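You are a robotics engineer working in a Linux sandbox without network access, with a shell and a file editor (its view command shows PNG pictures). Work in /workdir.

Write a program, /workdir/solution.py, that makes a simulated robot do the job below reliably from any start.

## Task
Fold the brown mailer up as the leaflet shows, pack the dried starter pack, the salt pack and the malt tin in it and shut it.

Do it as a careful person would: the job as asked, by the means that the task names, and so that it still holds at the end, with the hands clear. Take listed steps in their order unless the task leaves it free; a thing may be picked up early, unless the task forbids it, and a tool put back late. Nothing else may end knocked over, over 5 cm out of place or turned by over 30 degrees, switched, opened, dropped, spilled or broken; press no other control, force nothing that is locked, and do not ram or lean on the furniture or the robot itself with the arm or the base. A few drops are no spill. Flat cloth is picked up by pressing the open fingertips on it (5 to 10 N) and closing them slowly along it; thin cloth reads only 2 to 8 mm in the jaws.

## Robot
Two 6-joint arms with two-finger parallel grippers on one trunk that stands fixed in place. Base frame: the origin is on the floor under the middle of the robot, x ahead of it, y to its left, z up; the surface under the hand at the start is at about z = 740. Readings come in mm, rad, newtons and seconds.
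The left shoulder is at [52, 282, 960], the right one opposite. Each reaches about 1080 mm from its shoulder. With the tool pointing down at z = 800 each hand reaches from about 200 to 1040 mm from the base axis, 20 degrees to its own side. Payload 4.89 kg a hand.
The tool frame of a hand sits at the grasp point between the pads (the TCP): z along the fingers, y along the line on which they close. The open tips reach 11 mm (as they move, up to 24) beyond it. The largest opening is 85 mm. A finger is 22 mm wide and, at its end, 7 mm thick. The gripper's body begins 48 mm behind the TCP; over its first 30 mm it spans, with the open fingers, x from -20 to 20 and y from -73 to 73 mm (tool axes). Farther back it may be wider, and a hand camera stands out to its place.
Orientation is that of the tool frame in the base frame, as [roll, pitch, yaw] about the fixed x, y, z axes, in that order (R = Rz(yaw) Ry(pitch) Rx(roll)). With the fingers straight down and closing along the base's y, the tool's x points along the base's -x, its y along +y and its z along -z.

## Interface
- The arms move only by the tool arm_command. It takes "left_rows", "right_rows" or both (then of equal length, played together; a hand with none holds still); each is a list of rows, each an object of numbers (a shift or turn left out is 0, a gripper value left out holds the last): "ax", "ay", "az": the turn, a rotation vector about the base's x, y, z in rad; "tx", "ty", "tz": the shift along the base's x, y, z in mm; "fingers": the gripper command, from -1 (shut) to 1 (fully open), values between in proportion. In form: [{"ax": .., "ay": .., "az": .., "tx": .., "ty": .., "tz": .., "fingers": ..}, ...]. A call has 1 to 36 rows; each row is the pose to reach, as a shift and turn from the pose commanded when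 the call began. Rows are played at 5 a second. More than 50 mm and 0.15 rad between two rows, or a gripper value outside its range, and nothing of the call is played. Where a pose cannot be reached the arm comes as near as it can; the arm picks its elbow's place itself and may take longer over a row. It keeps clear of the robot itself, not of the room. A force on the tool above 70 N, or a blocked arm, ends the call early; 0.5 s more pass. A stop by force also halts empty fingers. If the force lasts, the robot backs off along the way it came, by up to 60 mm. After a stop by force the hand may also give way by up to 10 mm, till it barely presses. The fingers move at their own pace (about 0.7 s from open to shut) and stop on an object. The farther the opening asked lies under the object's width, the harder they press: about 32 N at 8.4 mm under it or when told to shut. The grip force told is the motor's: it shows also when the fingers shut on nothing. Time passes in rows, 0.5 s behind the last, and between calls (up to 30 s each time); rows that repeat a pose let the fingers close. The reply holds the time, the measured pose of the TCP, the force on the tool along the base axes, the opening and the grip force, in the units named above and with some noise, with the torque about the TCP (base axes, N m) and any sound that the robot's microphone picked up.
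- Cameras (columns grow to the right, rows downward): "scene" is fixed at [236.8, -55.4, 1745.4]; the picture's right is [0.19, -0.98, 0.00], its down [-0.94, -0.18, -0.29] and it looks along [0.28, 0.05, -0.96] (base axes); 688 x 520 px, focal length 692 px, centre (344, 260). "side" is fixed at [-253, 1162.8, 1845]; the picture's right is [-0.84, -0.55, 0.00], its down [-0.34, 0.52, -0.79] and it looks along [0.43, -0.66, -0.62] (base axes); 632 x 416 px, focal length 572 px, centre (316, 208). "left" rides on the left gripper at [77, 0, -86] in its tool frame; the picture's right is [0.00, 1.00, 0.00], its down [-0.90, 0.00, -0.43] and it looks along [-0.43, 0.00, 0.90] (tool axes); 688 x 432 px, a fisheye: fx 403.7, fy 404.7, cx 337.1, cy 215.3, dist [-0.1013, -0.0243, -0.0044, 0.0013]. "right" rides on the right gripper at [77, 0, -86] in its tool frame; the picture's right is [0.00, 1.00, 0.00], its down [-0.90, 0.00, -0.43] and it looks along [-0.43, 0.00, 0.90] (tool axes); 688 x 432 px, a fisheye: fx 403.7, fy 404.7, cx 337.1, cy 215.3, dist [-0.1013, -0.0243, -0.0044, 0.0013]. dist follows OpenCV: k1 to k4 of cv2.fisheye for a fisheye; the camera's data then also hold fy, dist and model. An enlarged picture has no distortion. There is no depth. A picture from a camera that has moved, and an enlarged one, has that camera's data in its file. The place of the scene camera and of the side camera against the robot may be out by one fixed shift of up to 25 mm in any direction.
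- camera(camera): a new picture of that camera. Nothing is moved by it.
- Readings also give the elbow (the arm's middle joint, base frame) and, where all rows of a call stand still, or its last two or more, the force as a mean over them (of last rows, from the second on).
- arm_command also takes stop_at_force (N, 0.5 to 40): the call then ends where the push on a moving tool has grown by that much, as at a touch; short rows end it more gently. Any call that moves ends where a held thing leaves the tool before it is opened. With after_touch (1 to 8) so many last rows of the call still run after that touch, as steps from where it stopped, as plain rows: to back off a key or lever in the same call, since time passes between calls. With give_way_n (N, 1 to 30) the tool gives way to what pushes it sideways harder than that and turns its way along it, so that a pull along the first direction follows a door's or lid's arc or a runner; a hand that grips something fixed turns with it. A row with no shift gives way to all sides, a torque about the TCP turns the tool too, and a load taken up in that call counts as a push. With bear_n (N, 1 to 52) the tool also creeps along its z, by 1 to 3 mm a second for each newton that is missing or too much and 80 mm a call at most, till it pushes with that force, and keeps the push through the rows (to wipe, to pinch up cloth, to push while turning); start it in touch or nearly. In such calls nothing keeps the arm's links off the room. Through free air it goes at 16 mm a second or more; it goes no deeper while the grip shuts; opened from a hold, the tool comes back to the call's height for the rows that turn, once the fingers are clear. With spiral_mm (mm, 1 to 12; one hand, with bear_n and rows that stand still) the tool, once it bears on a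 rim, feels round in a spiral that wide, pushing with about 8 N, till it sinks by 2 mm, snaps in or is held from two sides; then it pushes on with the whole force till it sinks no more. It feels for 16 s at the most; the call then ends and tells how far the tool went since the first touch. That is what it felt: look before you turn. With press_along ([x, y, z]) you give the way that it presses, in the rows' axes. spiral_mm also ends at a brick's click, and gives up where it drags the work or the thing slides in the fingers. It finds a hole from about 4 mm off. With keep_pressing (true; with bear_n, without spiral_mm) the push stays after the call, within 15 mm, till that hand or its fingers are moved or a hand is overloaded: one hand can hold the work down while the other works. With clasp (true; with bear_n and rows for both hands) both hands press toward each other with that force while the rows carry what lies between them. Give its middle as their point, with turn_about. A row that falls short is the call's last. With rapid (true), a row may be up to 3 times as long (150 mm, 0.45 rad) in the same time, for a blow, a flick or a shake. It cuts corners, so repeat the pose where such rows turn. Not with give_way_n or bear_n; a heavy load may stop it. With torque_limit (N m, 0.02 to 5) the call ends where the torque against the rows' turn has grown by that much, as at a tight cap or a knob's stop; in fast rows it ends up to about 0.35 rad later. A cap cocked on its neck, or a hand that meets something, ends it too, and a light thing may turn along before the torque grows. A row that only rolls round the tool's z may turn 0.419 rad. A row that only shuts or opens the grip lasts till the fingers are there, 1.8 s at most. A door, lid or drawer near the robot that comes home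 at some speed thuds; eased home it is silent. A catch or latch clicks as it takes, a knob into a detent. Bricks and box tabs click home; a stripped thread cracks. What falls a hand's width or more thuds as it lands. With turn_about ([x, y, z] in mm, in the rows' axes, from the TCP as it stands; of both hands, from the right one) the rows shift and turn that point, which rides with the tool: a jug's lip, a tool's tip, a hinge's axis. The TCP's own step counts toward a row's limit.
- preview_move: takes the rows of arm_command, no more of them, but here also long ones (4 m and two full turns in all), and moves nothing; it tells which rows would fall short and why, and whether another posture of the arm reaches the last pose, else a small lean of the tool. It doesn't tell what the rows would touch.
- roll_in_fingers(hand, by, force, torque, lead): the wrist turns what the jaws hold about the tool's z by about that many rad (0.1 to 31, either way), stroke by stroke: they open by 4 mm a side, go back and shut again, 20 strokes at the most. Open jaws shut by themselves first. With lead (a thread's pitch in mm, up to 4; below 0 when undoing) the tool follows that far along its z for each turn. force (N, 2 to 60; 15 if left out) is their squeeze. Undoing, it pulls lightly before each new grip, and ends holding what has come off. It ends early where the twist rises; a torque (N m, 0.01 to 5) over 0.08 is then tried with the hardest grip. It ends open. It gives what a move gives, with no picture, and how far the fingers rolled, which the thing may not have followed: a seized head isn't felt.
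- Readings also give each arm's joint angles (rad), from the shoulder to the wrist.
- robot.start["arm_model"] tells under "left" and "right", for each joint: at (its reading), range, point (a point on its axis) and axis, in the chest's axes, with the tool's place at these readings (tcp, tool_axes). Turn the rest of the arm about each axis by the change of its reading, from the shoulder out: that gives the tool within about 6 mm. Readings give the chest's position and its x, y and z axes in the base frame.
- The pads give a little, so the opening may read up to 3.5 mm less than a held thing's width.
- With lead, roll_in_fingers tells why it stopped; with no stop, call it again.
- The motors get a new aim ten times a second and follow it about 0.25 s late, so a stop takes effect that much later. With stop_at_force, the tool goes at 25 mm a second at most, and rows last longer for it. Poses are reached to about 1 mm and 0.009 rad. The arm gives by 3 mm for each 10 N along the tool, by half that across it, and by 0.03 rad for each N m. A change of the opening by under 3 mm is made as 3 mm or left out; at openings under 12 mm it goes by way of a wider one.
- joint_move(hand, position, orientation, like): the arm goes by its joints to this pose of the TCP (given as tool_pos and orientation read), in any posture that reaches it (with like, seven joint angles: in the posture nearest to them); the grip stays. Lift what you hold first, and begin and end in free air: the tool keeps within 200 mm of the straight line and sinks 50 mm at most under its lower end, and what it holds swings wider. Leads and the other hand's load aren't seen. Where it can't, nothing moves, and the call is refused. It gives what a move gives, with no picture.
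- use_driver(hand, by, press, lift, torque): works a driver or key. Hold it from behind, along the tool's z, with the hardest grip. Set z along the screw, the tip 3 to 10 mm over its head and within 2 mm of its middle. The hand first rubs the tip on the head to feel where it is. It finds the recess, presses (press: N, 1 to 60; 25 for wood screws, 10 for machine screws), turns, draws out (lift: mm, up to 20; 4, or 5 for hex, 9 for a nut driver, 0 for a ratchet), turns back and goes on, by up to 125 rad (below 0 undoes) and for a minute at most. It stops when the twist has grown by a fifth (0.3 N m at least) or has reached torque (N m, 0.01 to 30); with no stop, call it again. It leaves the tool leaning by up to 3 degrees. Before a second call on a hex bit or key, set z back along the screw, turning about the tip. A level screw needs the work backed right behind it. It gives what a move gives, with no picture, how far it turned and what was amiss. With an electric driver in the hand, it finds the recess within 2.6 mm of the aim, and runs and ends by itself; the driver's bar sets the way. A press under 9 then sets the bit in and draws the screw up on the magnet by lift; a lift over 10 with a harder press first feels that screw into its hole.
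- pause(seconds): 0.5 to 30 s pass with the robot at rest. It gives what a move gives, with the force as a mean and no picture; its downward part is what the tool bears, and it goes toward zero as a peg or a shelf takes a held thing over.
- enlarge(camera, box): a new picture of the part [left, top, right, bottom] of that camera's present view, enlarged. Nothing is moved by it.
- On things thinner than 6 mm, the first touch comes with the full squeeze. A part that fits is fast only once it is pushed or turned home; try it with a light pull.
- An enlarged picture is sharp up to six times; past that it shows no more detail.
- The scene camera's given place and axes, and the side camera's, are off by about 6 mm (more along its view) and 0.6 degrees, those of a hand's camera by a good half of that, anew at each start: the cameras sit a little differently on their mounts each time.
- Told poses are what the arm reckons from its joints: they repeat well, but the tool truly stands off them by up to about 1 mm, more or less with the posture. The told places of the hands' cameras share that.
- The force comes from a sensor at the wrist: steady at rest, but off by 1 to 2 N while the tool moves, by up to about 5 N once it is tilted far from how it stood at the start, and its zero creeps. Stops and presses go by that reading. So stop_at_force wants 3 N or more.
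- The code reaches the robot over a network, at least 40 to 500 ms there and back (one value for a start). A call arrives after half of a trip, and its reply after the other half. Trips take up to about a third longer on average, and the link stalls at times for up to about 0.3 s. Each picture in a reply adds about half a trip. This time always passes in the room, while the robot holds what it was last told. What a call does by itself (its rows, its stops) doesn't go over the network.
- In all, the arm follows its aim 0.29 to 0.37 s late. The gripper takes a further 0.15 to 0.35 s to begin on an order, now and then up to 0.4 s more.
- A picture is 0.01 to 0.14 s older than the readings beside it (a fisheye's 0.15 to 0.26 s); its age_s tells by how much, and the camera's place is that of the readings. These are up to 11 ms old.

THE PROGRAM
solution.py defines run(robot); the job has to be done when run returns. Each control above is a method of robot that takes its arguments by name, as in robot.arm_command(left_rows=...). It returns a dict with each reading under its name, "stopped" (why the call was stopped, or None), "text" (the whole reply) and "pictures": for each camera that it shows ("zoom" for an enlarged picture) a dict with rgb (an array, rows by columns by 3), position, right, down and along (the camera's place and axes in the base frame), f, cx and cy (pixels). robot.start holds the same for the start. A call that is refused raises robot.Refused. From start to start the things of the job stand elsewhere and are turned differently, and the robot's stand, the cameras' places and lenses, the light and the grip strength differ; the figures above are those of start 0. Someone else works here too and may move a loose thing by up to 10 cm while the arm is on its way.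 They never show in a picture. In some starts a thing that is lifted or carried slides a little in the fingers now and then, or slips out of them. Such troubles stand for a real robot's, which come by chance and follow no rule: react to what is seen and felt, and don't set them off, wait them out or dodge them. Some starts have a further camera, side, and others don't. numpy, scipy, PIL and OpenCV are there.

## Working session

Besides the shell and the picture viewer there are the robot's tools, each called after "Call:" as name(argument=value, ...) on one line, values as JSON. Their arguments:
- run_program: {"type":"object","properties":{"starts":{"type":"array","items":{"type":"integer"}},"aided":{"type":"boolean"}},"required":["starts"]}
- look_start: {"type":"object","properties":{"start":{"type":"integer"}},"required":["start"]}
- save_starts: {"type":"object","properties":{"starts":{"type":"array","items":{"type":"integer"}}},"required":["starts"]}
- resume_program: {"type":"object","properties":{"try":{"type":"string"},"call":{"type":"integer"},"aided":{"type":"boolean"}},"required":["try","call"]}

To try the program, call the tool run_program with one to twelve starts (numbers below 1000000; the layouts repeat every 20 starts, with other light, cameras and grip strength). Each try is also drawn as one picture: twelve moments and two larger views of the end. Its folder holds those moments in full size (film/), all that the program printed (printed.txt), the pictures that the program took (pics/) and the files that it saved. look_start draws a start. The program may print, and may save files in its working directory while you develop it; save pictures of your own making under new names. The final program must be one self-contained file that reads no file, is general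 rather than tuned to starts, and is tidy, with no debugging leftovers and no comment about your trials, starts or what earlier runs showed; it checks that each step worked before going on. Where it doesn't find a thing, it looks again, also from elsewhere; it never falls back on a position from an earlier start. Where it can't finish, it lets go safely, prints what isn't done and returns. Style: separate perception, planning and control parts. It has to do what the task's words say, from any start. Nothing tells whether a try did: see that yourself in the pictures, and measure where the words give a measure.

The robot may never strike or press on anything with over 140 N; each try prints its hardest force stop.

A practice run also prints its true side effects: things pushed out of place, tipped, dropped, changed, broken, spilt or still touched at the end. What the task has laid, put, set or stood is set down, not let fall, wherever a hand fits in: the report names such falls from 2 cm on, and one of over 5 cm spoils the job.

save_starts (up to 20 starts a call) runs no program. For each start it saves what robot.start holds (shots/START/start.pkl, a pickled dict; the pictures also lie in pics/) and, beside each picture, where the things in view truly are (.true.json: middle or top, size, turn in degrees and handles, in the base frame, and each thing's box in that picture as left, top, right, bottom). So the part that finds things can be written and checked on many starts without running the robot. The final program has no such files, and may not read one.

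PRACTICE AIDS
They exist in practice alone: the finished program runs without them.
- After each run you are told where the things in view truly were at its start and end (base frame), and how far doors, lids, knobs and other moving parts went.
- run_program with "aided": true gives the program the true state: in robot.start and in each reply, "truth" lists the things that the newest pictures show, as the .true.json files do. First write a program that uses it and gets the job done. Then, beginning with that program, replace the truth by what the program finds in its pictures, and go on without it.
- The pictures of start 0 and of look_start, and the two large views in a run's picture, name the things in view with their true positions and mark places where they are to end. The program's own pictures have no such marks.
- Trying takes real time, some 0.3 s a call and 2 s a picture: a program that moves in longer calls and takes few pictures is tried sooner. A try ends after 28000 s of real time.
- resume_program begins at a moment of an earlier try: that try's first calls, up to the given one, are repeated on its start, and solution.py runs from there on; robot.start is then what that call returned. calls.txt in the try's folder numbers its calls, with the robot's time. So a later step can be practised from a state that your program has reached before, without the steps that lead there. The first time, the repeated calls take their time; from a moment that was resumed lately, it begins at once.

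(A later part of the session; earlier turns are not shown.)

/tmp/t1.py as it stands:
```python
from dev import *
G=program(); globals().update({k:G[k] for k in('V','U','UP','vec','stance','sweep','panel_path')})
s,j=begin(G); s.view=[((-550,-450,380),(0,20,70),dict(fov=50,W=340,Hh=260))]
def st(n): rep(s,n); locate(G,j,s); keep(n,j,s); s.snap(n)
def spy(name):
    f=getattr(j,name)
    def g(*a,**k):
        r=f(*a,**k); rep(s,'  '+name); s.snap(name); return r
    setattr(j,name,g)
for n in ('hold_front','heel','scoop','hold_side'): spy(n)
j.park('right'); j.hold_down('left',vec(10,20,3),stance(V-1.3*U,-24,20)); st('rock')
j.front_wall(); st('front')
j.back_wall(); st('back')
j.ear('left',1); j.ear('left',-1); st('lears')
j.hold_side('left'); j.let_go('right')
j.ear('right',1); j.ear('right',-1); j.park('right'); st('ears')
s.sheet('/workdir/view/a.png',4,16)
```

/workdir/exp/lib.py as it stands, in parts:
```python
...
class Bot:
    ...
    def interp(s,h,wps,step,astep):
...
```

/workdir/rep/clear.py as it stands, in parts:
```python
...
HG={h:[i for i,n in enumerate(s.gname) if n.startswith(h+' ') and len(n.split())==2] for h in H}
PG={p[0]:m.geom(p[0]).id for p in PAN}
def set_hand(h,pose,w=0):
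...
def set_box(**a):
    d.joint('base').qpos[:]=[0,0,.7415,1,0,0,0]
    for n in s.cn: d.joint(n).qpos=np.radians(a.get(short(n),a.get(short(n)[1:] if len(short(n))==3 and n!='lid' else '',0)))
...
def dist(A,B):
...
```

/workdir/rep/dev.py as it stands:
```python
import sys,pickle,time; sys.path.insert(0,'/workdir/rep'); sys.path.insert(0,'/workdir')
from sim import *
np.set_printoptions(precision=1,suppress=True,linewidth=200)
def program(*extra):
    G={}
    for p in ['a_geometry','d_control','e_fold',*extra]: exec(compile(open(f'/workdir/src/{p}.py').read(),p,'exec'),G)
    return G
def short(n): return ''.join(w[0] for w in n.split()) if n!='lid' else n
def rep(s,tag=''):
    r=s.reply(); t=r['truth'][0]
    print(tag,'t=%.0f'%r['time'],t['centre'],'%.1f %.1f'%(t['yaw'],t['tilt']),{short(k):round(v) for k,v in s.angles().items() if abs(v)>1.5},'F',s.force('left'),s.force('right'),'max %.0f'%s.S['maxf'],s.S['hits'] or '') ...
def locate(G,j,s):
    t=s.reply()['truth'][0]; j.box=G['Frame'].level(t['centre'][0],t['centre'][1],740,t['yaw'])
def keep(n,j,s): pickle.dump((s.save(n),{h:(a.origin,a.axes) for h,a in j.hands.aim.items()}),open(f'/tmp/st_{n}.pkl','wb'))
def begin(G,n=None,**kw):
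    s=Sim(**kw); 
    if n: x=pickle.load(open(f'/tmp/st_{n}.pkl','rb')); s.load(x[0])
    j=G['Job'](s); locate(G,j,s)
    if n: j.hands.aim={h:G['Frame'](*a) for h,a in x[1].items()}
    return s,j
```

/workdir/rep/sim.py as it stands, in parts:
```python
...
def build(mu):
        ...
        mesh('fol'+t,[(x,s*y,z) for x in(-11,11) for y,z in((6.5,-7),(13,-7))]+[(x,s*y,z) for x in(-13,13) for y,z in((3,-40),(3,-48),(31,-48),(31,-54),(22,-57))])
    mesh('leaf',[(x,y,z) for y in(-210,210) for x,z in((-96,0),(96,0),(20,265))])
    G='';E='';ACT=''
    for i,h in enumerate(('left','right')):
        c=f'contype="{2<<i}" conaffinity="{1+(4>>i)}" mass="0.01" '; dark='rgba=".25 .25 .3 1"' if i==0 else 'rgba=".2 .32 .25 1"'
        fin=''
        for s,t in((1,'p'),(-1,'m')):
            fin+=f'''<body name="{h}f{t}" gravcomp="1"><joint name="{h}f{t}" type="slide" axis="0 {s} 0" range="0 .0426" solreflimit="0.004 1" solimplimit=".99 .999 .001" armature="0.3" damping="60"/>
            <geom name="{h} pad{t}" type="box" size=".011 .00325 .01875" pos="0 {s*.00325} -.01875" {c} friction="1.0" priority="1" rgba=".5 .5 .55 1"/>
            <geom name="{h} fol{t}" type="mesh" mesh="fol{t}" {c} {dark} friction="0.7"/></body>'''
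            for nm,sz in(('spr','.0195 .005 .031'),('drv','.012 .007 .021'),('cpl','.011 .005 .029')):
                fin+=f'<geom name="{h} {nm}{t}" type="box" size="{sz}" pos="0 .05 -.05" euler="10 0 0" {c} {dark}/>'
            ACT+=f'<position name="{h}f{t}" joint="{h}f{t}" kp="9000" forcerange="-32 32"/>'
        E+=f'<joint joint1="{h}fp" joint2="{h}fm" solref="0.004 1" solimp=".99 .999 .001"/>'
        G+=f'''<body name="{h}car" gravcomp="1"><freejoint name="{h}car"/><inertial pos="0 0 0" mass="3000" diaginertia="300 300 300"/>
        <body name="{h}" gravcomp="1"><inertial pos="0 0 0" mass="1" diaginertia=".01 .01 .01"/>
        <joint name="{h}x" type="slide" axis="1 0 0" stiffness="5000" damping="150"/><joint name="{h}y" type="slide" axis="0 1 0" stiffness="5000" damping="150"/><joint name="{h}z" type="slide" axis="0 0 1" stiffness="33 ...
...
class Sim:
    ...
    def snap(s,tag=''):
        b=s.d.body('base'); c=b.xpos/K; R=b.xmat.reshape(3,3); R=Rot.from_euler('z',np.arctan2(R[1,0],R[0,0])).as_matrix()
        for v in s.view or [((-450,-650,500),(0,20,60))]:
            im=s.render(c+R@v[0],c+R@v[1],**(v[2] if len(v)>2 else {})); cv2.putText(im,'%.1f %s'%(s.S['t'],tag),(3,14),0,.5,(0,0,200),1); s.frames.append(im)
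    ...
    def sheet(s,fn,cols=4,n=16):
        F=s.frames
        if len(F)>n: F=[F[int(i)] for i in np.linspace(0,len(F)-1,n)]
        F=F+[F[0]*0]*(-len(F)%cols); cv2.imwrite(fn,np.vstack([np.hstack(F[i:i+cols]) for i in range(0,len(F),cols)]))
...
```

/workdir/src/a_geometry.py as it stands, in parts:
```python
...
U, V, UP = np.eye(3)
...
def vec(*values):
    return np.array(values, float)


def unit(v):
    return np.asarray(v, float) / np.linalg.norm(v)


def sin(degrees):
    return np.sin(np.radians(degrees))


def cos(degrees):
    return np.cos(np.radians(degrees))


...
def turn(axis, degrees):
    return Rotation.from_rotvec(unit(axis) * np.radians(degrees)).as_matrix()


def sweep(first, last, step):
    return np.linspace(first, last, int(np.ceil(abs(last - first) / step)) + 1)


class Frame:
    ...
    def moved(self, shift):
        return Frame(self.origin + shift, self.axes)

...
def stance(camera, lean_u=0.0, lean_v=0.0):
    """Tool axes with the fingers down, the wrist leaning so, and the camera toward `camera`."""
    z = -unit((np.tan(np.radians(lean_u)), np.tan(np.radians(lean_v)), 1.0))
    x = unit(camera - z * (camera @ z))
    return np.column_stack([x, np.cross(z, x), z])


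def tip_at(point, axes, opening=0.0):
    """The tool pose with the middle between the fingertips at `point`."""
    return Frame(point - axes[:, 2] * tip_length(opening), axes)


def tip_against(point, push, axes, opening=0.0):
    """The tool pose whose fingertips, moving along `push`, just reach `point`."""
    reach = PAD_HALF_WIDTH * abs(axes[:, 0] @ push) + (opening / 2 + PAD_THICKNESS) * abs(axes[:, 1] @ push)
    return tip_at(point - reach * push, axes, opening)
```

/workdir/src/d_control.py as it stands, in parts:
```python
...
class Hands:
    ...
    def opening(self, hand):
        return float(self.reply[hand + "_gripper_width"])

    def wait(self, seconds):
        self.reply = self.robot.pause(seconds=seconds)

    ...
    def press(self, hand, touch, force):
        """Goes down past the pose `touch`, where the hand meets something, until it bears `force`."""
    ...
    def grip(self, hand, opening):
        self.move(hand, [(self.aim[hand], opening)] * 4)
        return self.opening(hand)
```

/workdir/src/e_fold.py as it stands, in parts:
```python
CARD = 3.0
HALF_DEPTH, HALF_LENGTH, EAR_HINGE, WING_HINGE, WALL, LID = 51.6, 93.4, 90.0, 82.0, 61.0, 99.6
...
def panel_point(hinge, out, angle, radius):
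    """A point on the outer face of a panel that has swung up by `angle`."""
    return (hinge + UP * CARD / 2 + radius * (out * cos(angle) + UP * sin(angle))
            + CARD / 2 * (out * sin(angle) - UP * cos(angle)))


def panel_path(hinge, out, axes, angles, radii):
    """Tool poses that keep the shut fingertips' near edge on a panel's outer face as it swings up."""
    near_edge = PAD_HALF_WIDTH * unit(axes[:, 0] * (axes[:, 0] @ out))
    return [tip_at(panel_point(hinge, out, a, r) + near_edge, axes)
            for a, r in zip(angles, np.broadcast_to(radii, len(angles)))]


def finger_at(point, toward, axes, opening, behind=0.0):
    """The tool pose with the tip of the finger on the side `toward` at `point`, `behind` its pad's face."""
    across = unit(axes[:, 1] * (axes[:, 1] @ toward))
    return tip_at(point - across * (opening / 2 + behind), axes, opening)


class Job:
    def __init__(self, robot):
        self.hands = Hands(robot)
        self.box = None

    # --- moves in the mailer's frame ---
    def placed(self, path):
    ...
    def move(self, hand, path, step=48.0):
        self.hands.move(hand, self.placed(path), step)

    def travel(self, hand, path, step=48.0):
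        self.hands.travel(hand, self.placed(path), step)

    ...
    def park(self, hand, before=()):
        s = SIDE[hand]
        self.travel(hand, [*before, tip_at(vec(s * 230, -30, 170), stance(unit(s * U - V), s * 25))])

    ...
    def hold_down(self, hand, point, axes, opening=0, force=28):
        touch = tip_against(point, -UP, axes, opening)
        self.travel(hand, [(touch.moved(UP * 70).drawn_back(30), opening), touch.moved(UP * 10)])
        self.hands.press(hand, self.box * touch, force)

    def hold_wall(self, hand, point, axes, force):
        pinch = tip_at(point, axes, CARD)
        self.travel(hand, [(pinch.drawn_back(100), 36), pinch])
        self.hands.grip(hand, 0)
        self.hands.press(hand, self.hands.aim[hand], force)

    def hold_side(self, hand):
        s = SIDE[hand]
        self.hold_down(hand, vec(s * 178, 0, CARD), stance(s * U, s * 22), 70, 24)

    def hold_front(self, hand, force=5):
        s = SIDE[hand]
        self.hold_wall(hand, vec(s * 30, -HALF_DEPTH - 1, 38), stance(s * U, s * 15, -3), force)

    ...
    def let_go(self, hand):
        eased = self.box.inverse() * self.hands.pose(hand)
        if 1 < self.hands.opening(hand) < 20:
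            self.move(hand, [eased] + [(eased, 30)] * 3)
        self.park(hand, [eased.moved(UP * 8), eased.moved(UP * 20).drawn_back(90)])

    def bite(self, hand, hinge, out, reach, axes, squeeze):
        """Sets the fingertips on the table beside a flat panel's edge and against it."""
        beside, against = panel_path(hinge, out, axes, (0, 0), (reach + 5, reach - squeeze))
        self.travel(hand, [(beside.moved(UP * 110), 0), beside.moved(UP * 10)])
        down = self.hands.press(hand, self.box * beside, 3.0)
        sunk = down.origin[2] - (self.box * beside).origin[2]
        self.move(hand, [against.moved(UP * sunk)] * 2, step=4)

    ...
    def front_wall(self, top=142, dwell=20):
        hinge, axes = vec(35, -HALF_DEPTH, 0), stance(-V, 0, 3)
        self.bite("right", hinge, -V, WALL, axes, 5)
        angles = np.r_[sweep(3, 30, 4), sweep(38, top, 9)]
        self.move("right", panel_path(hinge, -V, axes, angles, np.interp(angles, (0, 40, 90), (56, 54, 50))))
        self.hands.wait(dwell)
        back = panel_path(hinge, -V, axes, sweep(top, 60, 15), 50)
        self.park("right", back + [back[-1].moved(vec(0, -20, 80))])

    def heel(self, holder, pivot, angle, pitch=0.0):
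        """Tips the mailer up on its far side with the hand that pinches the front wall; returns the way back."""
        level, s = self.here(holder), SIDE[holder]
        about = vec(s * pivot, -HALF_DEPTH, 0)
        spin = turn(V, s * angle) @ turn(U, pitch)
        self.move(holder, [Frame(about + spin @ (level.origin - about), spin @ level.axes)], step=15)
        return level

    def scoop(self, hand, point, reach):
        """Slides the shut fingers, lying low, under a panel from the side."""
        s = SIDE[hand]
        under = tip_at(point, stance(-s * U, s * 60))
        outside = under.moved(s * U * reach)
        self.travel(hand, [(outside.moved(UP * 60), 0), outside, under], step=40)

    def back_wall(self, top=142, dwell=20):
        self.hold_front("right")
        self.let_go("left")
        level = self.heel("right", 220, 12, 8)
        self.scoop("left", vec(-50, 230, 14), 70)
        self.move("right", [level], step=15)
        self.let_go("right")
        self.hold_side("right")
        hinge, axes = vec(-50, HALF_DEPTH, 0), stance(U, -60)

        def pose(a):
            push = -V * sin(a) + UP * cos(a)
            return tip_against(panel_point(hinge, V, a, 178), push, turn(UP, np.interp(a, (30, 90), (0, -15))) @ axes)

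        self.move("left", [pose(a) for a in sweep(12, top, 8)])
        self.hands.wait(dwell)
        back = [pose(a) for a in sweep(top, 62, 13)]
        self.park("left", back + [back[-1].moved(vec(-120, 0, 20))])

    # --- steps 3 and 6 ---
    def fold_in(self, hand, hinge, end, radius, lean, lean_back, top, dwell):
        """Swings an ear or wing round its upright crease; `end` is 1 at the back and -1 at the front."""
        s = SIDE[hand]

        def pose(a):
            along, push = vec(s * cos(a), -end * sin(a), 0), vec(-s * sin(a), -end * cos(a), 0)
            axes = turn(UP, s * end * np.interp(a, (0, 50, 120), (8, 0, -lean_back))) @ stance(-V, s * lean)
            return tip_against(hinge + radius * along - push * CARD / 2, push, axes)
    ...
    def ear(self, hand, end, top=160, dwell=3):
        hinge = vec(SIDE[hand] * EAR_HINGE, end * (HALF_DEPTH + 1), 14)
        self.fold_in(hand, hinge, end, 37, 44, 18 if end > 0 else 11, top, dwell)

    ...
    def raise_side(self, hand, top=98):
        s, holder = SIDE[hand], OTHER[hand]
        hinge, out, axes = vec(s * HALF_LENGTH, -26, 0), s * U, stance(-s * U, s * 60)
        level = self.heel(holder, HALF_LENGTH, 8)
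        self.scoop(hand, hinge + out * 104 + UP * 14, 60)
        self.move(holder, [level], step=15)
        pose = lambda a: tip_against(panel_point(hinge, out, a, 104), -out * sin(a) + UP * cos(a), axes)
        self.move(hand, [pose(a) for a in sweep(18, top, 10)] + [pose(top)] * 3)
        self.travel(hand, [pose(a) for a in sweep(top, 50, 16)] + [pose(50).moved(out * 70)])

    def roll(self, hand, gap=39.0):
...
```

View /workdir/view/a.png

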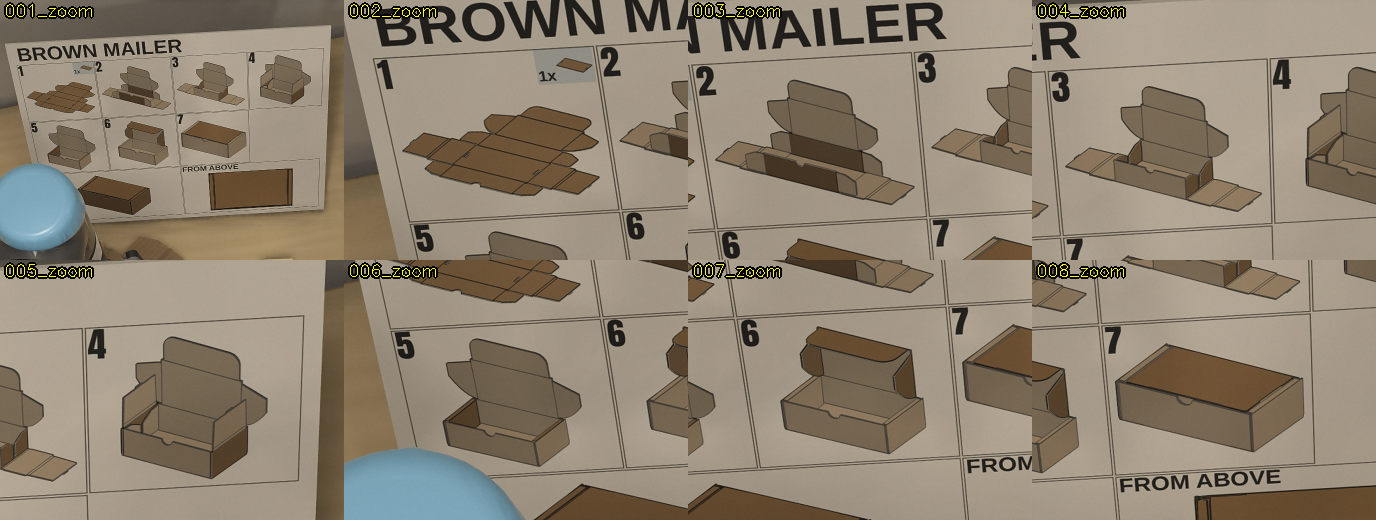

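```bash
cd /workdir; python3 - <<'E'
p='src/e_fold.py'; t=open(p).read()
t=t.replace('''    def scoop(self, hand, point, reach):
        """Slides the shut fingers, lying low, under a panel from the side."""
        s = SIDE[hand]
        under = tip_at(point, stance(-s * U, s * 60))
        outside = under.moved(s * U * reach)
''','''    def scoop(self, hand, point, axes, reach):
        """Slides the shut fingers, lying low, under a panel from the side."""
        under = tip_at(point, axes)
        outside = under.moved(-unit(axes[:, 2] * vec(1, 1, 0)) * reach)
''')
t=t.replace('''        self.scoop("left", vec(-50, 230, 14), 70)
''','''        hinge, axes = vec(-54, HALF_DEPTH, 0), turn(UP, -12) @ stance(U, -60)
        self.scoop("left", vec(-54, 238, 14), axes, 60)
''').replace('''        hinge, axes = vec(-50, HALF_DEPTH, 0), stance(U, -60)

''','''
''').replace("panel_point(hinge, V, a, 178), push, turn(UP, np.interp(a, (30, 90), (0, -15))) @ axes)","panel_point(hinge, V, a, 184), push, axes)")
t=t.replace("self.scoop(hand, hinge + out * 104 + UP * 14, 60)","self.scoop(hand, hinge + out * 104 + UP * 14, axes, 60)")
t=t.replace('''        self.move("right", panel_path(hinge, -V, axes, angles, np.interp(angles, (0, 40, 90), (56, 54, 50))))
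        self.hands.wait(dwell)
        back = panel_path(hinge, -V, axes, sweep(top, 60, 15), 50)
''','''
        def pose(a):
            leaning = stance(-V, np.interp(a, (40, 110), (0, 24)), 3)
            return panel_path(hinge + U * np.interp(a, (40, 110), (0, 15)), -V, leaning, [a], np.interp(a, (0, 40, 90), (56, 54, 50)))[0]

        self.move("right", [pose(a) for a in angles])
        self.hands.wait(dwell)
        back = [pose(a) for a in sweep(top, 60, 15)]
''')
open(p,'w').write(t)
p='/tmp/t1.py'; t=open(p).read()
t=t.replace("j.park('right'); j.hold_down","import atexit; atexit.register(lambda:s.sheet('/workdir/view/a.png',4,16))\nj.park('right'); j.hold_down").replace("\ns.sheet('/workdir/view/a.png',4,16)","")
open(p,'w').write(t)
E
time ./r /tmp/t1.py
```

```text
rock t=8 [440.  280.  741.5] -90.0 0.0 {} F [-0.4 -0.  27.1] [ 0. -0.  0.] max 27 
front t=42 [443.3 278.2 741.5] -87.7 0.0 {'fw': 80} F [ 0.2  0.1 27. ] [-0. -0.  0.] max 64 
  hold_front t=47 [443.6 278.2 741.4] -87.6 0.0 {'fw': 87} F [ 0.6  0.1 27. ] [-2.  -0.5  4.6] max 27 
  heel t=52 [443.8 273.9 783.7] -87.8 12.3 {'fw': 74} F [0. 0. 0.] [-0.1 -0.  -0.2] max 27 
  scoop t=57 [444.2 267.  781.8] -91.9 9.3 {'fw': 72} F [-1.8  1.9  0.9] [ 1.5 -1.9 -0.8] max 6 
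  hold_side t=65 [479.5  75.  747.5] -123.4 6.0 {'fw': 13, 'bw': 16, 'rfe': 4, 'row': 18} F [0. 0. 0.] [-2.1  0.2 33.6] max 45 
back t=95 [479.4  75.2 745.2] -124.7 4.2 {'fw': 8, 'bw': 23, 'rfe': 4, 'row': 21} F [ 0. -0.  0.] [-1.3  1.2 26.6] max 34 Traceback (most recent call last):
  File "/tmp/t1.py", line 15, in <module>
    j.ear('left',1); j.ear('left',-1); st('lears')
    ~~~~~^^^^^^^^^^
  File "e_fold", line 152, in ear
  File "e_fold", line 145, in fold_in
  File "e_fold", line 39, in travel
  File "d_control", line 74, in travel
Trouble: the left hand fell 10 mm short

real	0m7.503s
user	0m7.606s
sys	0m0.084s
```

View /workdir/view/a.png

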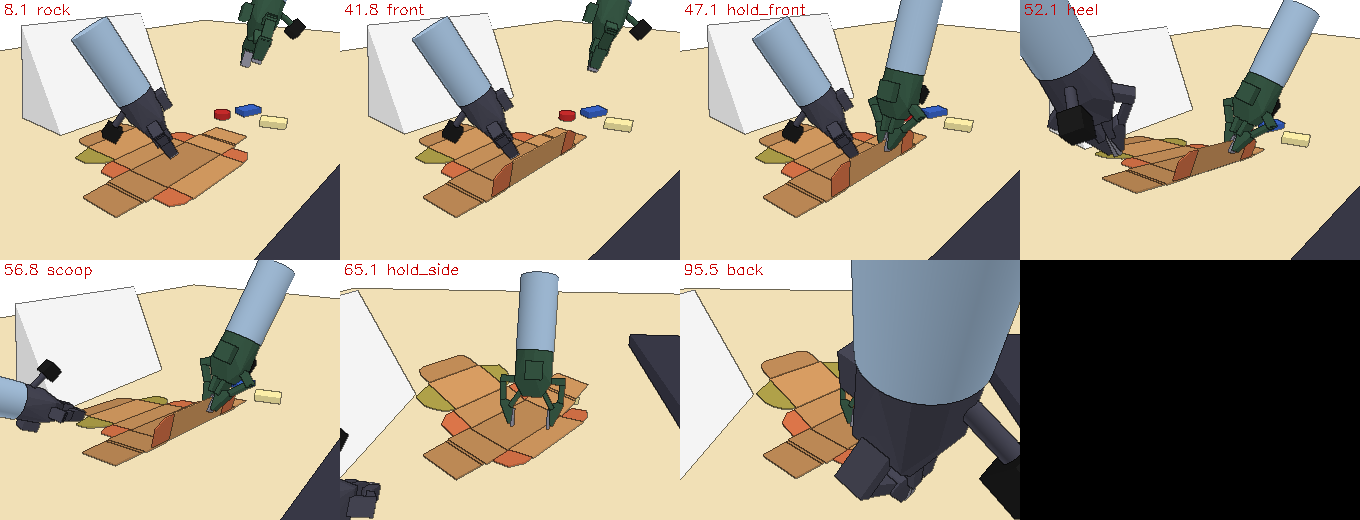

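```bash
cd /workdir; python3 - <<'E'
p='src/e_fold.py'; t=open(p).read()
t=t.replace("        self.box = None\n","        self.box = None\n        self.pinching = set()\n")
t=t.replace("        self.hands.grip(hand, 0)\n        self.hands.press(","        self.hands.grip(hand, 0)\n        self.pinching.add(hand)\n        self.hands.press(")
t=t.replace("        if 1 < self.hands.opening(hand) < 20:\n","        if hand in self.pinching:\n            self.pinching.remove(hand)\n")
t=t.replace('self.heel("right", 220, 12, 8)','self.heel("right", 200, 15, 16)')
t=t.replace('self.bite("right", hinge, -V, WALL, axes, 5)','self.bite("right", hinge, -V, WALL, axes, 3.5)').replace("(0, 40, 90), (56, 54, 50)","(0, 40, 90), (57.5, 54, 50)")
open(p,'w').write(t)
p='rep/dev.py'; t=open(p).read()
t=t.replace("j.hands.aim.items()}),","j.hands.aim.items()},set(j.pinching)),").replace("in x[1].items()}","in x[1].items()}; j.pinching=x[2]")
t+='''
def harness(name=None,spies=(),view=None,extra=(),cols=4,n=16,**kw):
    import atexit,__main__
    G=program(*extra); s,j=begin(G,name,**kw); s.view=view or [((-550,-450,380),(0,20,70),dict(fov=46,W=340,Hh=260))]
    def st(n): rep(s,n); locate(G,j,s); keep(n,j,s); s.snap(n)
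    def spy(name):
        f=getattr(j,name)
        def g(*a,**k):
            r=f(*a,**k); rep(s,'  '+name); s.snap(name); return r
        setattr(j,name,g)
    for x in spies: spy(x)
    atexit.register(lambda:s.frames and s.sheet('/workdir/view/a.png',cols,n))
    vars(__main__).update({k:v for k,v in G.items() if not k.startswith('__')}); vars(__main__).update(s=s,j=j,st=st,G=G)
'''
open(p,'w').write(t)
E
cat > /tmp/t1.py <<'E'
from dev import *
harness(None,('hold_front','heel','scoop','hold_side'))
j.park('right'); j.hold_down('left',vec(10,20,3),stance(V-1.3*U,-24,20)); st('rock')
j.front_wall(); st('front')
j.back_wall(); st('back')
j.ear('left',1); j.ear('left',-1); st('lears')
j.hold_side('left'); j.let_go('right')
j.ear('right',1); j.ear('right',-1); j.park('right'); st('ears')
E
time ./r /tmp/t1.py
```

```text
rock t=8 [440.  280.  741.5] -90.0 0.0 {} F [-0.4 -0.  27.1] [ 0. -0.  0.] max 27 
front t=42 [443.  278.  741.5] -87.8 0.0 {'fw': 80} F [ 0.2  0.1 27. ] [-0. -0.  0.] max 63 
  hold_front t=47 [443.2 278.  741.4] -87.8 0.0 {'fw': 87} F [ 0.6  0.1 26.9] [-2.2 -0.5  4.6] max 27 
  heel t=52 [443.4 270.6 789.7] -88.3 14.0 {'fw': 67, 'rwt': 2} F [0. 0. 0.] [-0.1 -0.  -0.3] max 27 
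  scoop t=57 [441.2 269.7 795.5] -88.9 13.1 {'fw': 66} F [ 0.  0. -0.] [ 0.  -0.  -0.4] max 1 
  hold_side t=66 [450.  280.  756.3] -89.0 6.1 {'fw': 78, 'bw': 3, 'lid': 2, 'row': 2, 'rwt': 2, 'riw': 2} F [ 0.   0.1 -0.4] [ 0.1  0.4 23.1] max 23 
back t=96 [422.6 278.7 741.5] -81.1 0.0 {'fw': 78, 'bw': 72, 'lid': 3} F [ 0. -0.  0.] [ 0.  -0.  23.1] max 24 
lears t=118 [422.9 278.3 741.5] -81.1 0.0 {'fw': 78, 'bw': 72, 'lid': 3, 'lbe': 86, 'lfe': 86} F [ 0. -0.  0.] [ 0.  -0.1 23.1] max 23 {('left cpl', 'left lid wing'): 98.3, ('left drv', 'left lid wing'): 98.6}
  hold_side t=123 [422.8 278.4 741.5] -81.1 0.0 {'fw': 78, 'bw': 72, 'lid': 3, 'lbe': 86, 'lfe': 86} F [ 0.1 -0.4 22.9] [-0.  -0.  23.1] max 23 
ears t=149 [422.8 279.  741.5] -80.9 0.0 {'fw': 78, 'bw': 72, 'lid': 4, 'lbe': 86, 'lfe': 86, 'rbe': 86, 'rfe': 86} F [ 0.   0.  22.8] [0. 0. 0.] max 23 {('right cpl', 'right lid wing'): 127.0, ('right drv', 'right lid wing'): 127.3}
real	0m10.265s
user	0m10.366s
sys	0m0.068s
```

```bash
cd /workdir; python3 - <<'E'
p='src/e_fold.py'; t=open(p).read()
t=t.replace('''        self.hold_side("right")

        def pose''','''        self.hold_down("right", vec(0, 2, CARD), stance(-V, 12, -16))

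        def pose''')
t=t.replace('''        self.move("left", [pose(a) for a in sweep(12, top, 8)])
''','''        self.move("left", [pose(a) for a in np.r_[sweep(12, 96, 8), sweep(84, 36, 16)]])
        self.let_go("right")
        self.hold_side("right")
        self.move("left", [pose(a) for a in sweep(44, top, 10)])
''')
open(p,'w').write(t)
E
time ./r /tmp/t1.py
```

```text
rock t=8 [440.  280.  741.5] -90.0 0.0 {} F [-0.4 -0.  27.1] [ 0. -0.  0.] max 27 
front t=42 [443.  278.  741.5] -87.8 0.0 {'fw': 80} F [ 0.2  0.1 27. ] [-0. -0.  0.] max 63 
  hold_front t=47 [443.2 278.  741.4] -87.8 0.0 {'fw': 87} F [ 0.6  0.1 26.9] [-2.2 -0.5  4.6] max 27 
  heel t=52 [443.4 270.6 789.7] -88.3 14.0 {'fw': 67, 'rwt': 2} F [0. 0. 0.] [-0.1 -0.  -0.3] max 27 
  scoop t=57 [441.2 269.7 795.5] -88.9 13.1 {'fw': 66} F [ 0.  0. -0.] [ 0.  -0.  -0.4] max 1 
  hold_side t=77 [451.8 280.4 741.5] -89.6 0.0 {'fw': 78, 'bw': 44} F [-0. -0.  0.] [-0.   0.4 22.8] max 27 
back t=106 [448.2 280.4 741.5] -88.6 0.0 {'fw': 78, 'bw': 74, 'lid': 5} F [ 0. -0.  0.] [-0.  -0.  22.8] max 23 
lears t=127 [448.2 280.  741.5] -88.6 0.0 {'fw': 78, 'bw': 75, 'lid': 5, 'lbe': 86, 'lfe': 86} F [ 0. -0.  0.] [ 0.  -0.1 22.8] max 23 {('left cpl', 'left lid wing'): 107.4, ('left drv', 'left lid wing'): 107.7}
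  hold_side t=132 [448.2 280.  741.5] -88.6 0.0 {'fw': 78, 'bw': 75, 'lid': 5, 'lbe': 86, 'lfe': 86} F [-0.  -0.4 22.9] [-0.  -0.  22.8] max 23 
ears t=158 [448.2 280.6 741.5] -88.7 0.0 {'fw': 78, 'bw': 75, 'lid': 5, 'lbe': 86, 'lfe': 86, 'rbe': 86, 'rfe': 86} F [-0.   0.  22.8] [0. 0. 0.] max 23 {('right cpl', 'right lid wing'): 136.1, ('right drv', 'right lid wing'): 136.4}
real	0m12.136s
user	0m12.263s
sys	0m0.050s
```

```bash
cd /workdir; python3 - <<'E'
p='src/e_fold.py'; t=open(p).read()
a=t.index('    def back_wall'); b=t.index('    # --- steps 3 and 6')
t=t[:a]+'''    def back_wall(self, top=142, dwell=20):
        def pose(a):
            lying = turn(UP, -12) @ stance(U, -60)
            part = np.interp(a, (76, 104), (0, 1))
            axes = blend(lying, stance(U, -15, 30), part)
            hinge = vec(np.interp(a, (76, 104), (-54, -30)), HALF_DEPTH, 0)
            point = panel_point(hinge, V, a, np.interp(a, (104, 116), (184, 50)))
            return tip_against(point, -V * sin(a) + UP * cos(a), axes)

        self.hold_front("right")
        self.let_go("left")
        level = self.heel("right", 200, 15, 16)
        self.scoop("left", vec(-54, 238, 14), pose(0).axes, 60)
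        self.move("right", [level], step=15)
        self.let_go("right")
        self.hold_down("right", vec(0, 2, CARD), stance(-V, 12, -16))
        self.move("left", [pose(a) for a in np.r_[sweep(12, 96, 7), sweep(84, 36, 12)]])
        self.let_go("right")
        self.hold_side("right")
        self.move("left", [pose(a) for a in np.r_[sweep(44, 104, 7), sweep(106, 116, 2), sweep(122, top, 7)]])
        self.hands.wait(dwell)
        back = [pose(a) for a in sweep(top, 116, 13)]
        self.travel("left", back + [back[-1].moved(vec(0, 70, 0)), back[-1].moved(vec(-190, 80, 30))])

'''+t[b:]
open(p,'w').write(t)
p='src/a_geometry.py'; t=open(p).read()
t=t.replace('''def sweep(''','''def blend(first, last, part):
    """The orientation that lies so far on the way from one to the other."""
    return Rotation.from_rotvec(Rotation.from_matrix(last @ first.T).as_rotvec() * part).as_matrix() @ first


def sweep(''')
open(p,'w').write(t)
E
cat >> /tmp/t1.py <<'E'
j.hold_front('right'); j.let_go('left'); j.raise_side('left'); st('lside')
j.let_go('right'); j.hold_front('left'); j.raise_side('right'); st('rside')
j.roll('right'); st('rroll')
E
time ./r /tmp/t1.py
```

```text
rock t=8 [440.  280.  741.5] -90.0 0.0 {} F [-0.4 -0.  27.1] [ 0. -0.  0.] max 27 
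front t=42 [443.  278.  741.5] -87.8 0.0 {'fw': 80} F [ 0.2  0.1 27. ] [-0. -0.  0.] max 63 
  hold_front t=47 [443.2 278.  741.4] -87.8 0.0 {'fw': 87} F [ 0.6  0.1 26.9] [-2.2 -0.5  4.6] max 27 
  heel t=52 [443.4 270.6 789.7] -88.3 14.0 {'fw': 67, 'rwt': 2} F [0. 0. 0.] [-0.1 -0.  -0.3] max 27 
  scoop t=57 [441.2 269.7 795.5] -88.9 13.1 {'fw': 66} F [ 0.  0. -0.] [ 0.  -0.  -0.4] max 1 
  hold_side t=78 [451.7 280.4 741.5] -89.6 0.0 {'fw': 78, 'bw': 45} F [0. 0. 0.] [-0.   0.4 22.8] max 27 
back t=106 [446.2 280.3 741.5] -88.0 0.0 {'fw': 78, 'bw': 82, 'lid': 3, 'lbe': -6, 'rbe': -6} F [0. 0. 0.] [ 0.  -0.  22.8] max 23 {('left drv', 'lid'): 104.1, ('left cpl', 'lid'): 104.1}
lears t=129 [446.6 279.6 741.5] -88.1 0.0 {'fw': 78, 'bw': 83, 'lid': 3, 'lbe': 87, 'lfe': 86, 'llw': 12, 'rbe': -6} F [ 0. -0.  0.] [ 0.  -0.1 22.8] max 23 {('left drv', 'left lid wing'): 111.2}
  hold_side t=134 [446.6 279.6 741.5] -88.1 0.0 {'fw': 78, 'bw': 83, 'lid': 3, 'lbe': 87, 'lfe': 86, 'llw': 12, 'rbe': -6} F [ 0.  -0.4 22.9] [ 0.   0.  22.8] max 23 
ears t=160 [447.  280.1 741.5] -88.0 0.0 {'fw': 78, 'bw': 83, 'lid': 3, 'lbe': 87, 'lfe': 86, 'llw': 12, 'rbe': 87, 'rfe': 86} F [ 0.   0.  22.8] [0. 0. 0.] max 23 
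  hold_front t=165 [447.6 280.2 741.5] -87.9 0.0 {'fw': 87, 'bw': 83, 'lid': 3, 'lbe': 87, 'lfe': 86, 'llw': 12, 'rbe': 87, 'rfe': 86} F [ 0.1  0.1 22.8] [-0.8 -0.6  4.7] max 23 
  heel t=169 [448.  278.4 753.4] -88.1 6.2 {'fw': 87, 'bw': 82, 'lid': 3, 'lbe': 87, 'lfe': 86, 'llw': 12, 'rbe': 87, 'rfe': 86, 'row': 5} F [ 0. -0. -0.] [-0.1  0.1  0.2] max 23 
  scoop t=174 [447.9 263.3 751.9] -88.7 6.4 {'fw': 87, 'bw': 82, 'lid': 3, 'lbe': 87, 'lfe': 86, 'llw': 12, 'low': 6, 'lwt': 6, 'liw': 14, 'rbe': 87, 'rfe': 86} F [ 2.2 19.5  6.2] [ -0.6 -19.6   6.5] max 24 
lside t=179 [447.2 275.  749.9] -88.1 4.0 {'fw': 83, 'bw': 81, 'lid': 3, 'lbe': 87, 'lfe': 86, 'llw': 12, 'liw': 28, 'rbe': 87, 'rfe': 86, 'row': 2} F [-0. -0.  0.] [-0.2  0.1  0. ] max 32 
  hold_front t=193 [448.1 271.9 741.5] -88.2 0.0 {'fw': 87, 'bw': 83, 'lid': 3, 'lbe': 87, 'lfe': 86, 'llw': 12, 'liw': 28, 'rbe': 87, 'rfe': 86} F [-0.7  0.1  4.6] [-0.  0. -0.] max 5 {('left', 'IK', (np.int64(-30), np.int64(-30), np.int64(150), np.int64(120), np.int64(60), np.int64(180))): 186.8, ('left', 'IK', (np.int64(-30), np.int64(0), np.int64(150), np.int64(120), np.int64(60), np.int64(180))): 188.2, ('left', 'IK', (np.int64(-30), np.int64(0), np.int64(150), np.int64(150), np.int64(60), np.int64(180))): 188.4}
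  heel t=194 [448.1 273.6 752.8] -88.1 6.0 {'fw': 87, 'bw': 82, 'lid': 3, 'lbe': 87, 'lfe': 86, 'llw': 12, 'low': 5, 'liw': 28, 'rbe': 87, 'rfe': 86} F [-0.2 -0.2  0.3] [-0. -0.  0.] max 5 {('left', 'IK', (np.int64(-30), np.int64(0), np.int64(150), np.int64(150), np.int64(60), np.int64(180))): 193.0}
  scoop t=199 [448.  290.1 751.6] -87.6 6.1 {'fw': 88, 'bw': 81, 'lid': 3, 'lbe': 87, 'lfe': 86, 'llw': 12, 'liw': 28, 'rbe': 87, 'rfe': 86, 'row': 6, 'rwt': 6, 'riw': 14} F [-1.4 23.2  8. ] [  4.7 -22.9   7.2] max 29 {('left', 'IK', (np.int64(-30), np.int64(0), np.int64(150), np.int64(150), np.int64(60), np.int64(180))): 193.9}
rside t=205 [447.7 279.2 748.3] -88.3 3.4 {'fw': 84, 'bw': 81, 'lid': 3, 'lbe': 87, 'lfe': 86, 'llw': 12, 'liw': 28, 'rbe': 87, 'rfe': 86, 'riw': 31} F [-0.1  0.   0. ] [ 0. -0.  0.] max 36 {('left', 'IK', (np.int64(-30), np.int64(0), np.int64(150), np.int64(150), np.int64(60), np.int64(180))): 198.8}
rroll t=215 [445.8 278.1 751.3] -88.3 10.1 {'fw': 77, 'bw': 79, 'lid': 3, 'lbe': 87, 'lfe': 86, 'llw': 12, 'liw': 28, 'rbe': 90, 'rfe': 90, 'rwt': 10, 'riw': 43} F [-1.2  3.5  1. ] [ 1.2 -3.5 -1.5] max 7 {('left', 'IK', (np.int64(-30), np.int64(0), np.int64(150), np.int64(150), np.int64(60), np.int64(180))): 204.7, ('hands', 'left box', 'right drvp', 10): 210.8}
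real	0m15.804s
user	0m15.888s
sys	0m0.090s
```

```bash
cd /workdir; python3 - <<'E'
p='src/e_fold.py'; t=open(p).read()
t=t.replace('self.travel("left", back + [back[-1].moved(vec(0, 70, 0)), back[-1].moved(vec(-190, 80, 30))])','self.park("left", back + [back[-1].moved(vec(0, 70, 0)), back[-1].moved(vec(-220, 80, 40))])')
t=t.replace("self.heel(holder, HALF_LENGTH, 8)","self.heel(holder, 120, 12, 4)").replace("out * 104 + UP * 14","out * 104 + UP * 13")
t=t.replace("self.travel(hand, [pose(a) for a in sweep(top, 50, 16)] + [pose(50).moved(out * 70)])","self.park(hand, [pose(a) for a in sweep(top, 50, 16)] + [pose(50).moved(out * 70)])")
open(p,'w').write(t)
E
cat > /tmp/t2.py <<'E'
from dev import *
harness('back',('heel','scoop'))
j.park('left')
j.ear('left',1); j.ear('left',-1); st('lears')
j.hold_side('left'); j.let_go('right')
j.ear('right',1); j.ear('right',-1); j.park('right'); st('ears')
j.hold_front('right'); j.let_go('left'); j.raise_side('left'); st('lside')
j.let_go('right'); j.hold_front('left'); j.raise_side('right'); st('rside')
s.film=.7
j.roll('right'); st('rroll')
E
./r /tmp/t1.py >/dev/null; time ./r /tmp/t2.py
```

```text
lears t=132 [446.5 279.6 741.5] -88.1 0.0 {'fw': 78, 'bw': 83, 'lid': 3, 'lbe': 87, 'lfe': 86, 'llw': 12, 'rbe': -6} F [ 0. -0.  0.] [ 0.  -0.1 22.8] max 23 {('left drv', 'left lid wing'): 114.0}
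ears t=162 [446.7 280.1 741.5] -88.0 0.0 {'fw': 78, 'bw': 83, 'lid': 3, 'lbe': 87, 'lfe': 86, 'llw': 12, 'rbe': 87, 'rfe': 86} F [-0.   0.  22.8] [0. 0. 0.] max 23 
  heel t=172 [448.1 276.8 765.4] -88.2 10.9 {'fw': 83, 'bw': 82, 'lid': 3, 'lbe': 87, 'lfe': 86, 'llw': 12, 'rbe': 87, 'rfe': 86, 'row': 6, 'rwt': 2, 'riw': 2} F [ 0. -0.  0.] [-0.   0.   0.1] max 23 
  scoop t=176 [447.1 275.6 761.4] -88.7 9.6 {'fw': 76, 'bw': 80, 'lid': 3, 'lbe': 87, 'lfe': 86, 'llw': 12, 'rbe': 87, 'rfe': 86, 'row': 2} F [-0.  0. -0.] [ 0.1 -0.1 -0.2] max 0 
lside t=186 [446.4 288.  760.4] -87.7 8.2 {'fw': 83, 'bw': 81, 'lid': 3, 'lbe': 87, 'lfe': 86, 'llw': 12, 'low': 47, 'lwt': 3, 'rbe': 87, 'rfe': 86, 'row': 4} F [ 0. -0.  0.] [0.  0.1 0. ] max 3 
  heel t=199 [447.4 283.3 764.4] -87.5 12.8 {'fw': 78, 'bw': 82, 'lid': 3, 'lbe': 87, 'lfe': 86, 'llw': 12, 'low': 46, 'lwt': 3, 'rbe': 87, 'rfe': 86} F [ 0.1  0.  -0.1] [0. 0. 0.] max 2 
  scoop t=204 [445.7 279.  773.2] -88.3 17.5 {'fw': 79, 'bw': 81, 'lid': 2, 'lbe': 87, 'lfe': 86, 'llw': 12, 'low': 46, 'lwt': 3, 'rbe': 87, 'rfe': 86} F [-0.2  0.  -0.1] [-0.  0.  0.] max 0 
rside t=213 [446.6 272.2 755.4] -88.2 7.4 {'fw': 84, 'bw': 82, 'lid': 3, 'lbe': 87, 'lfe': 86, 'llw': 12, 'low': 46, 'lwt': 3, 'rbe': 87, 'rfe': 86, 'row': 46, 'rwt': 7} F [-0.3  0.   0. ] [0. 0. 0.] max 6 {('right spr', 'right inner wall'): 204.4}Traceback (most recent call last):
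  File "/tmp/t1.py", line 11, in <module>
    j.roll('right'); st('rroll')
    ~~~~~~^^^^^^^^^
  File "e_fold", line 193, in roll
  File "e_fold", line 37, in move
  File "d_control", line 66, in move
Trouble: the right hand was stopped: force
Traceback (most recent call last):
  File "/tmp/t2.py", line 10, in <module>
    j.roll('right'); st('rroll')
    ~~~~~~^^^^^^^^^
  File "e_fold", line 193, in roll
  File "e_fold", line 37, in move
  File "d_control", line 66, in move
Trouble: the right hand was stopped: force

real	0m9.156s
user	0m9.328s
sys	0m0.029s
```

View /workdir/view/a.png

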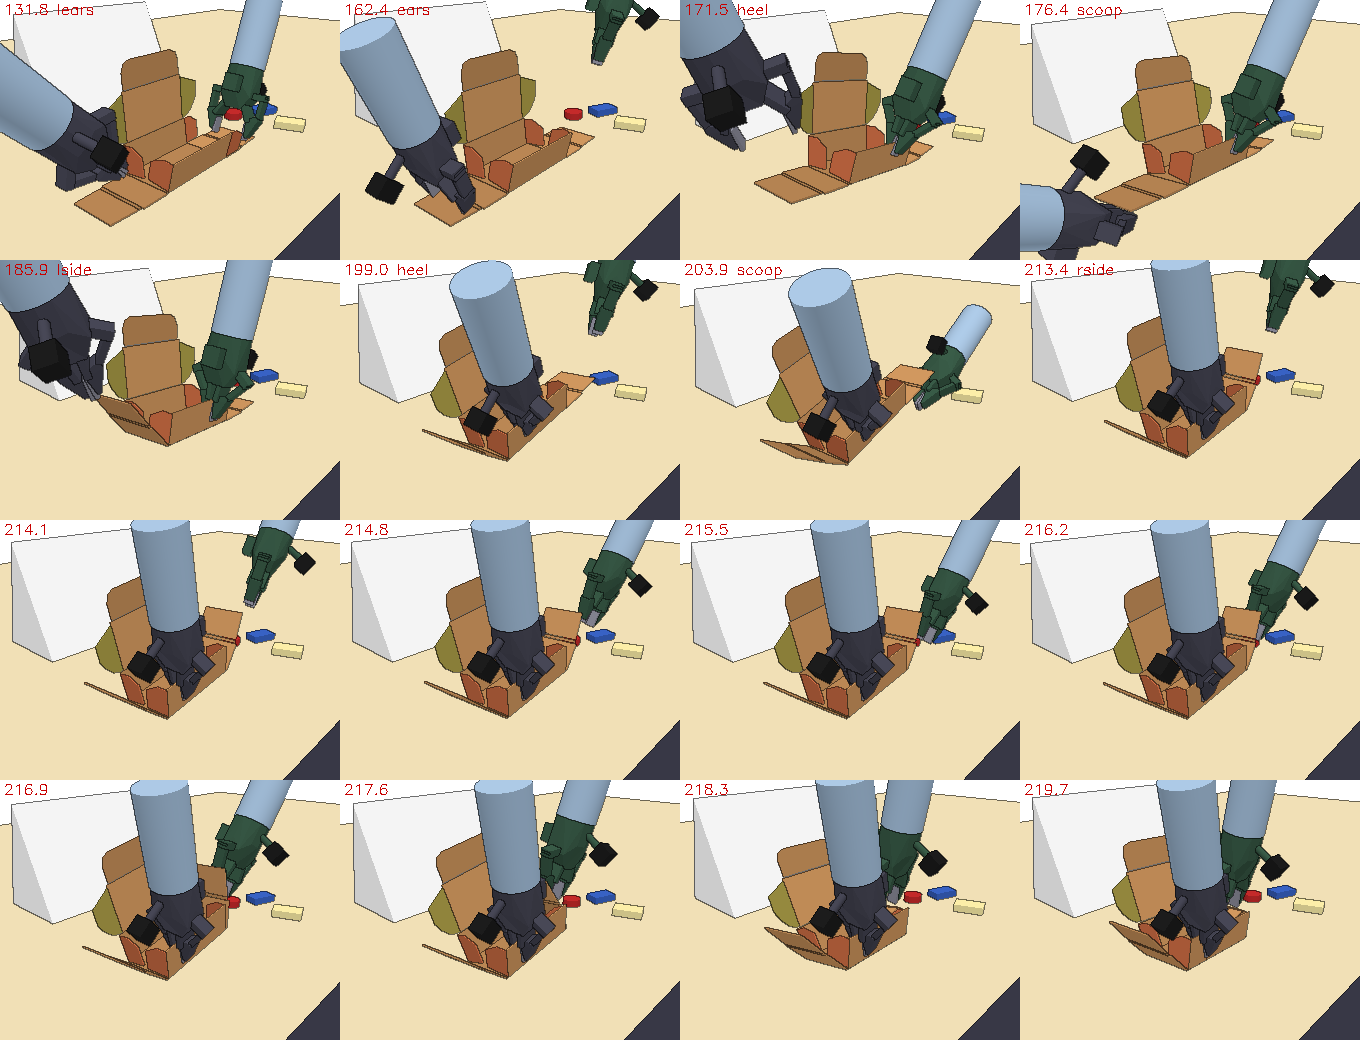

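```bash
cd /workdir; sed -i 's/friction="1.0" priority="1"/friction="1.0 0.008" condim="4" priority="1"/' rep/sim.py; cat > /tmp/k2.py <<'E'
from clear import *
globals().update({k:G[k] for k in('tip_at','finger_at','sweep','sin','cos','HALF_LENGTH','WALL','CARD')})
def rollpath(s,v0,lv,gap=39):
    def pose(outer, top, r):
        way = lambda a: vec(s * cos(a), 0, sin(a))
        axes = stance(-V, s * np.interp(outer + top, (90, 160), (28, 0)), lv)
        touch = (vec(s * HALF_LENGTH, v0, CARD / 2) + WALL * way(outer) + (7 + r) * way(outer + top)+ (CARD / 2 + 3.3) * way(outer + top - 90))
        return finger_at(touch + 3.3 * axes[:, 2], -s * U, axes, gap, 3.3)
    P=[pose(90,a,np.interp(a,(0,90),(40,32))) for a in (0,45,70,90)]
    ax=P[-1].axes
    return P+[tip_at(vec(s*(HALF_LENGTH+3.5-gap/2),v0,z),ax,gap) for z in (58,22)]
set_box(fw=90,bw=84,lid=3,fe=88,be=88,low=48,row=90,rwt=90,riw=90)
for v0,lv in((-4,-10),(0,-5),(-10,0)):
    P=rollpath(1,v0,lv); r=[]
    for p in P: set_hand('right',p,39); r.append(dist(HG['right'],[PG[k] for k in('lid','right lid wing','tuck flap','back wall','front wall')]))
    print('roller',v0,lv,min(r))
    for u0,lean in((30,15),(30,25),(45,15),(45,22),(45,30),(60,12),(60,20),(66,10)):
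        set_hand('left',tip_at(vec(-u0,-52.6,38),stance(-U,-lean,-3),3),3); r=[]
        for p in P: set_hand('right',p,39); r.append(dist(HG['right'],HG['left']))
        print('  ',u0,lean,min(r),dist(HG['left'],[PG[k] for k in PG if k.startswith('left')]))
E
./r /tmp/k2.py
```

```text
roller -4 -10 (16.3, 'right sprm', 'front wall')
   30 15 (12.2, 'right cplp', 'left box') (25.7, 'left sprm', 'left front ear')
   30 25 (28.2, 'right drvp', 'left box') (12.6, 'left cam', 'left inner wall')
   45 15 (26.7, 'right cplp', 'left box') (13.6, 'left sprm', 'left front ear')
   45 22 (37.0, 'right drvp', 'left box') (10.1, 'left sprm', 'left front ear')
   45 30 (70.3, 'right cplp', 'left folp') (-1.4, 'left cam', 'left inner wall')
   60 12 (36.2, 'right cplp', 'left box') (9.5, 'left folp', 'left front ear')
   60 20 (49.4, 'right drvp', 'left box') (5.7, 'left folp', 'left front ear')
   66 10 (38.6, 'right cplp', 'left box') (5.9, 'left folp', 'left front ear')
roller 0 -5 (13.8, 'right box', 'lid')
   30 15 (20.9, 'right drvp', 'left box') (25.7, 'left sprm', 'left front ear')
   30 25 (28.4, 'right drvp', 'left box') (12.6, 'left cam', 'left inner wall')
   45 15 (27.1, 'right cplp', 'left box') (13.6, 'left sprm', 'left front ear')
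   45 22 (38.3, 'right drvp', 'left box') (10.1, 'left sprm', 'left front ear')
   45 30 (76.6, 'right drvp', 'left palm') (-1.4, 'left cam', 'left inner wall')
   60 12 (36.5, 'right cplp', 'left box') (9.5, 'left folp', 'left front ear')
   60 20 (78.7, 'right drvp', 'left palm') (5.7, 'left folp', 'left front ear')
   66 10 (38.9, 'right cplp', 'left box') (5.9, 'left folp', 'left front ear')
roller -10 0 (14.0, 'right box', 'lid')
   30 15 (19.3, 'right drvp', 'left box') (25.7, 'left sprm', 'left front ear')
   30 25 (28.9, 'right cplp', 'left box') (12.6, 'left cam', 'left inner wall')
   45 15 (27.4, 'right cplp', 'left box') (13.6, 'left sprm', 'left front ear')
   45 22 (38.5, 'right drvp', 'left box') (10.1, 'left sprm', 'left front ear')
   45 30 (76.6, 'right cplp', 'left palm') (-1.4, 'left cam', 'left inner wall')
   60 12 (36.6, 'right cplp', 'left box') (9.5, 'left folp', 'left front ear')
   60 20 (78.6, 'right drvp', 'left palm') (5.7, 'left folp', 'left front ear')
   66 10 (39.0, 'right cplp', 'left box') (5.9, 'left folp', 'left front ear')
```

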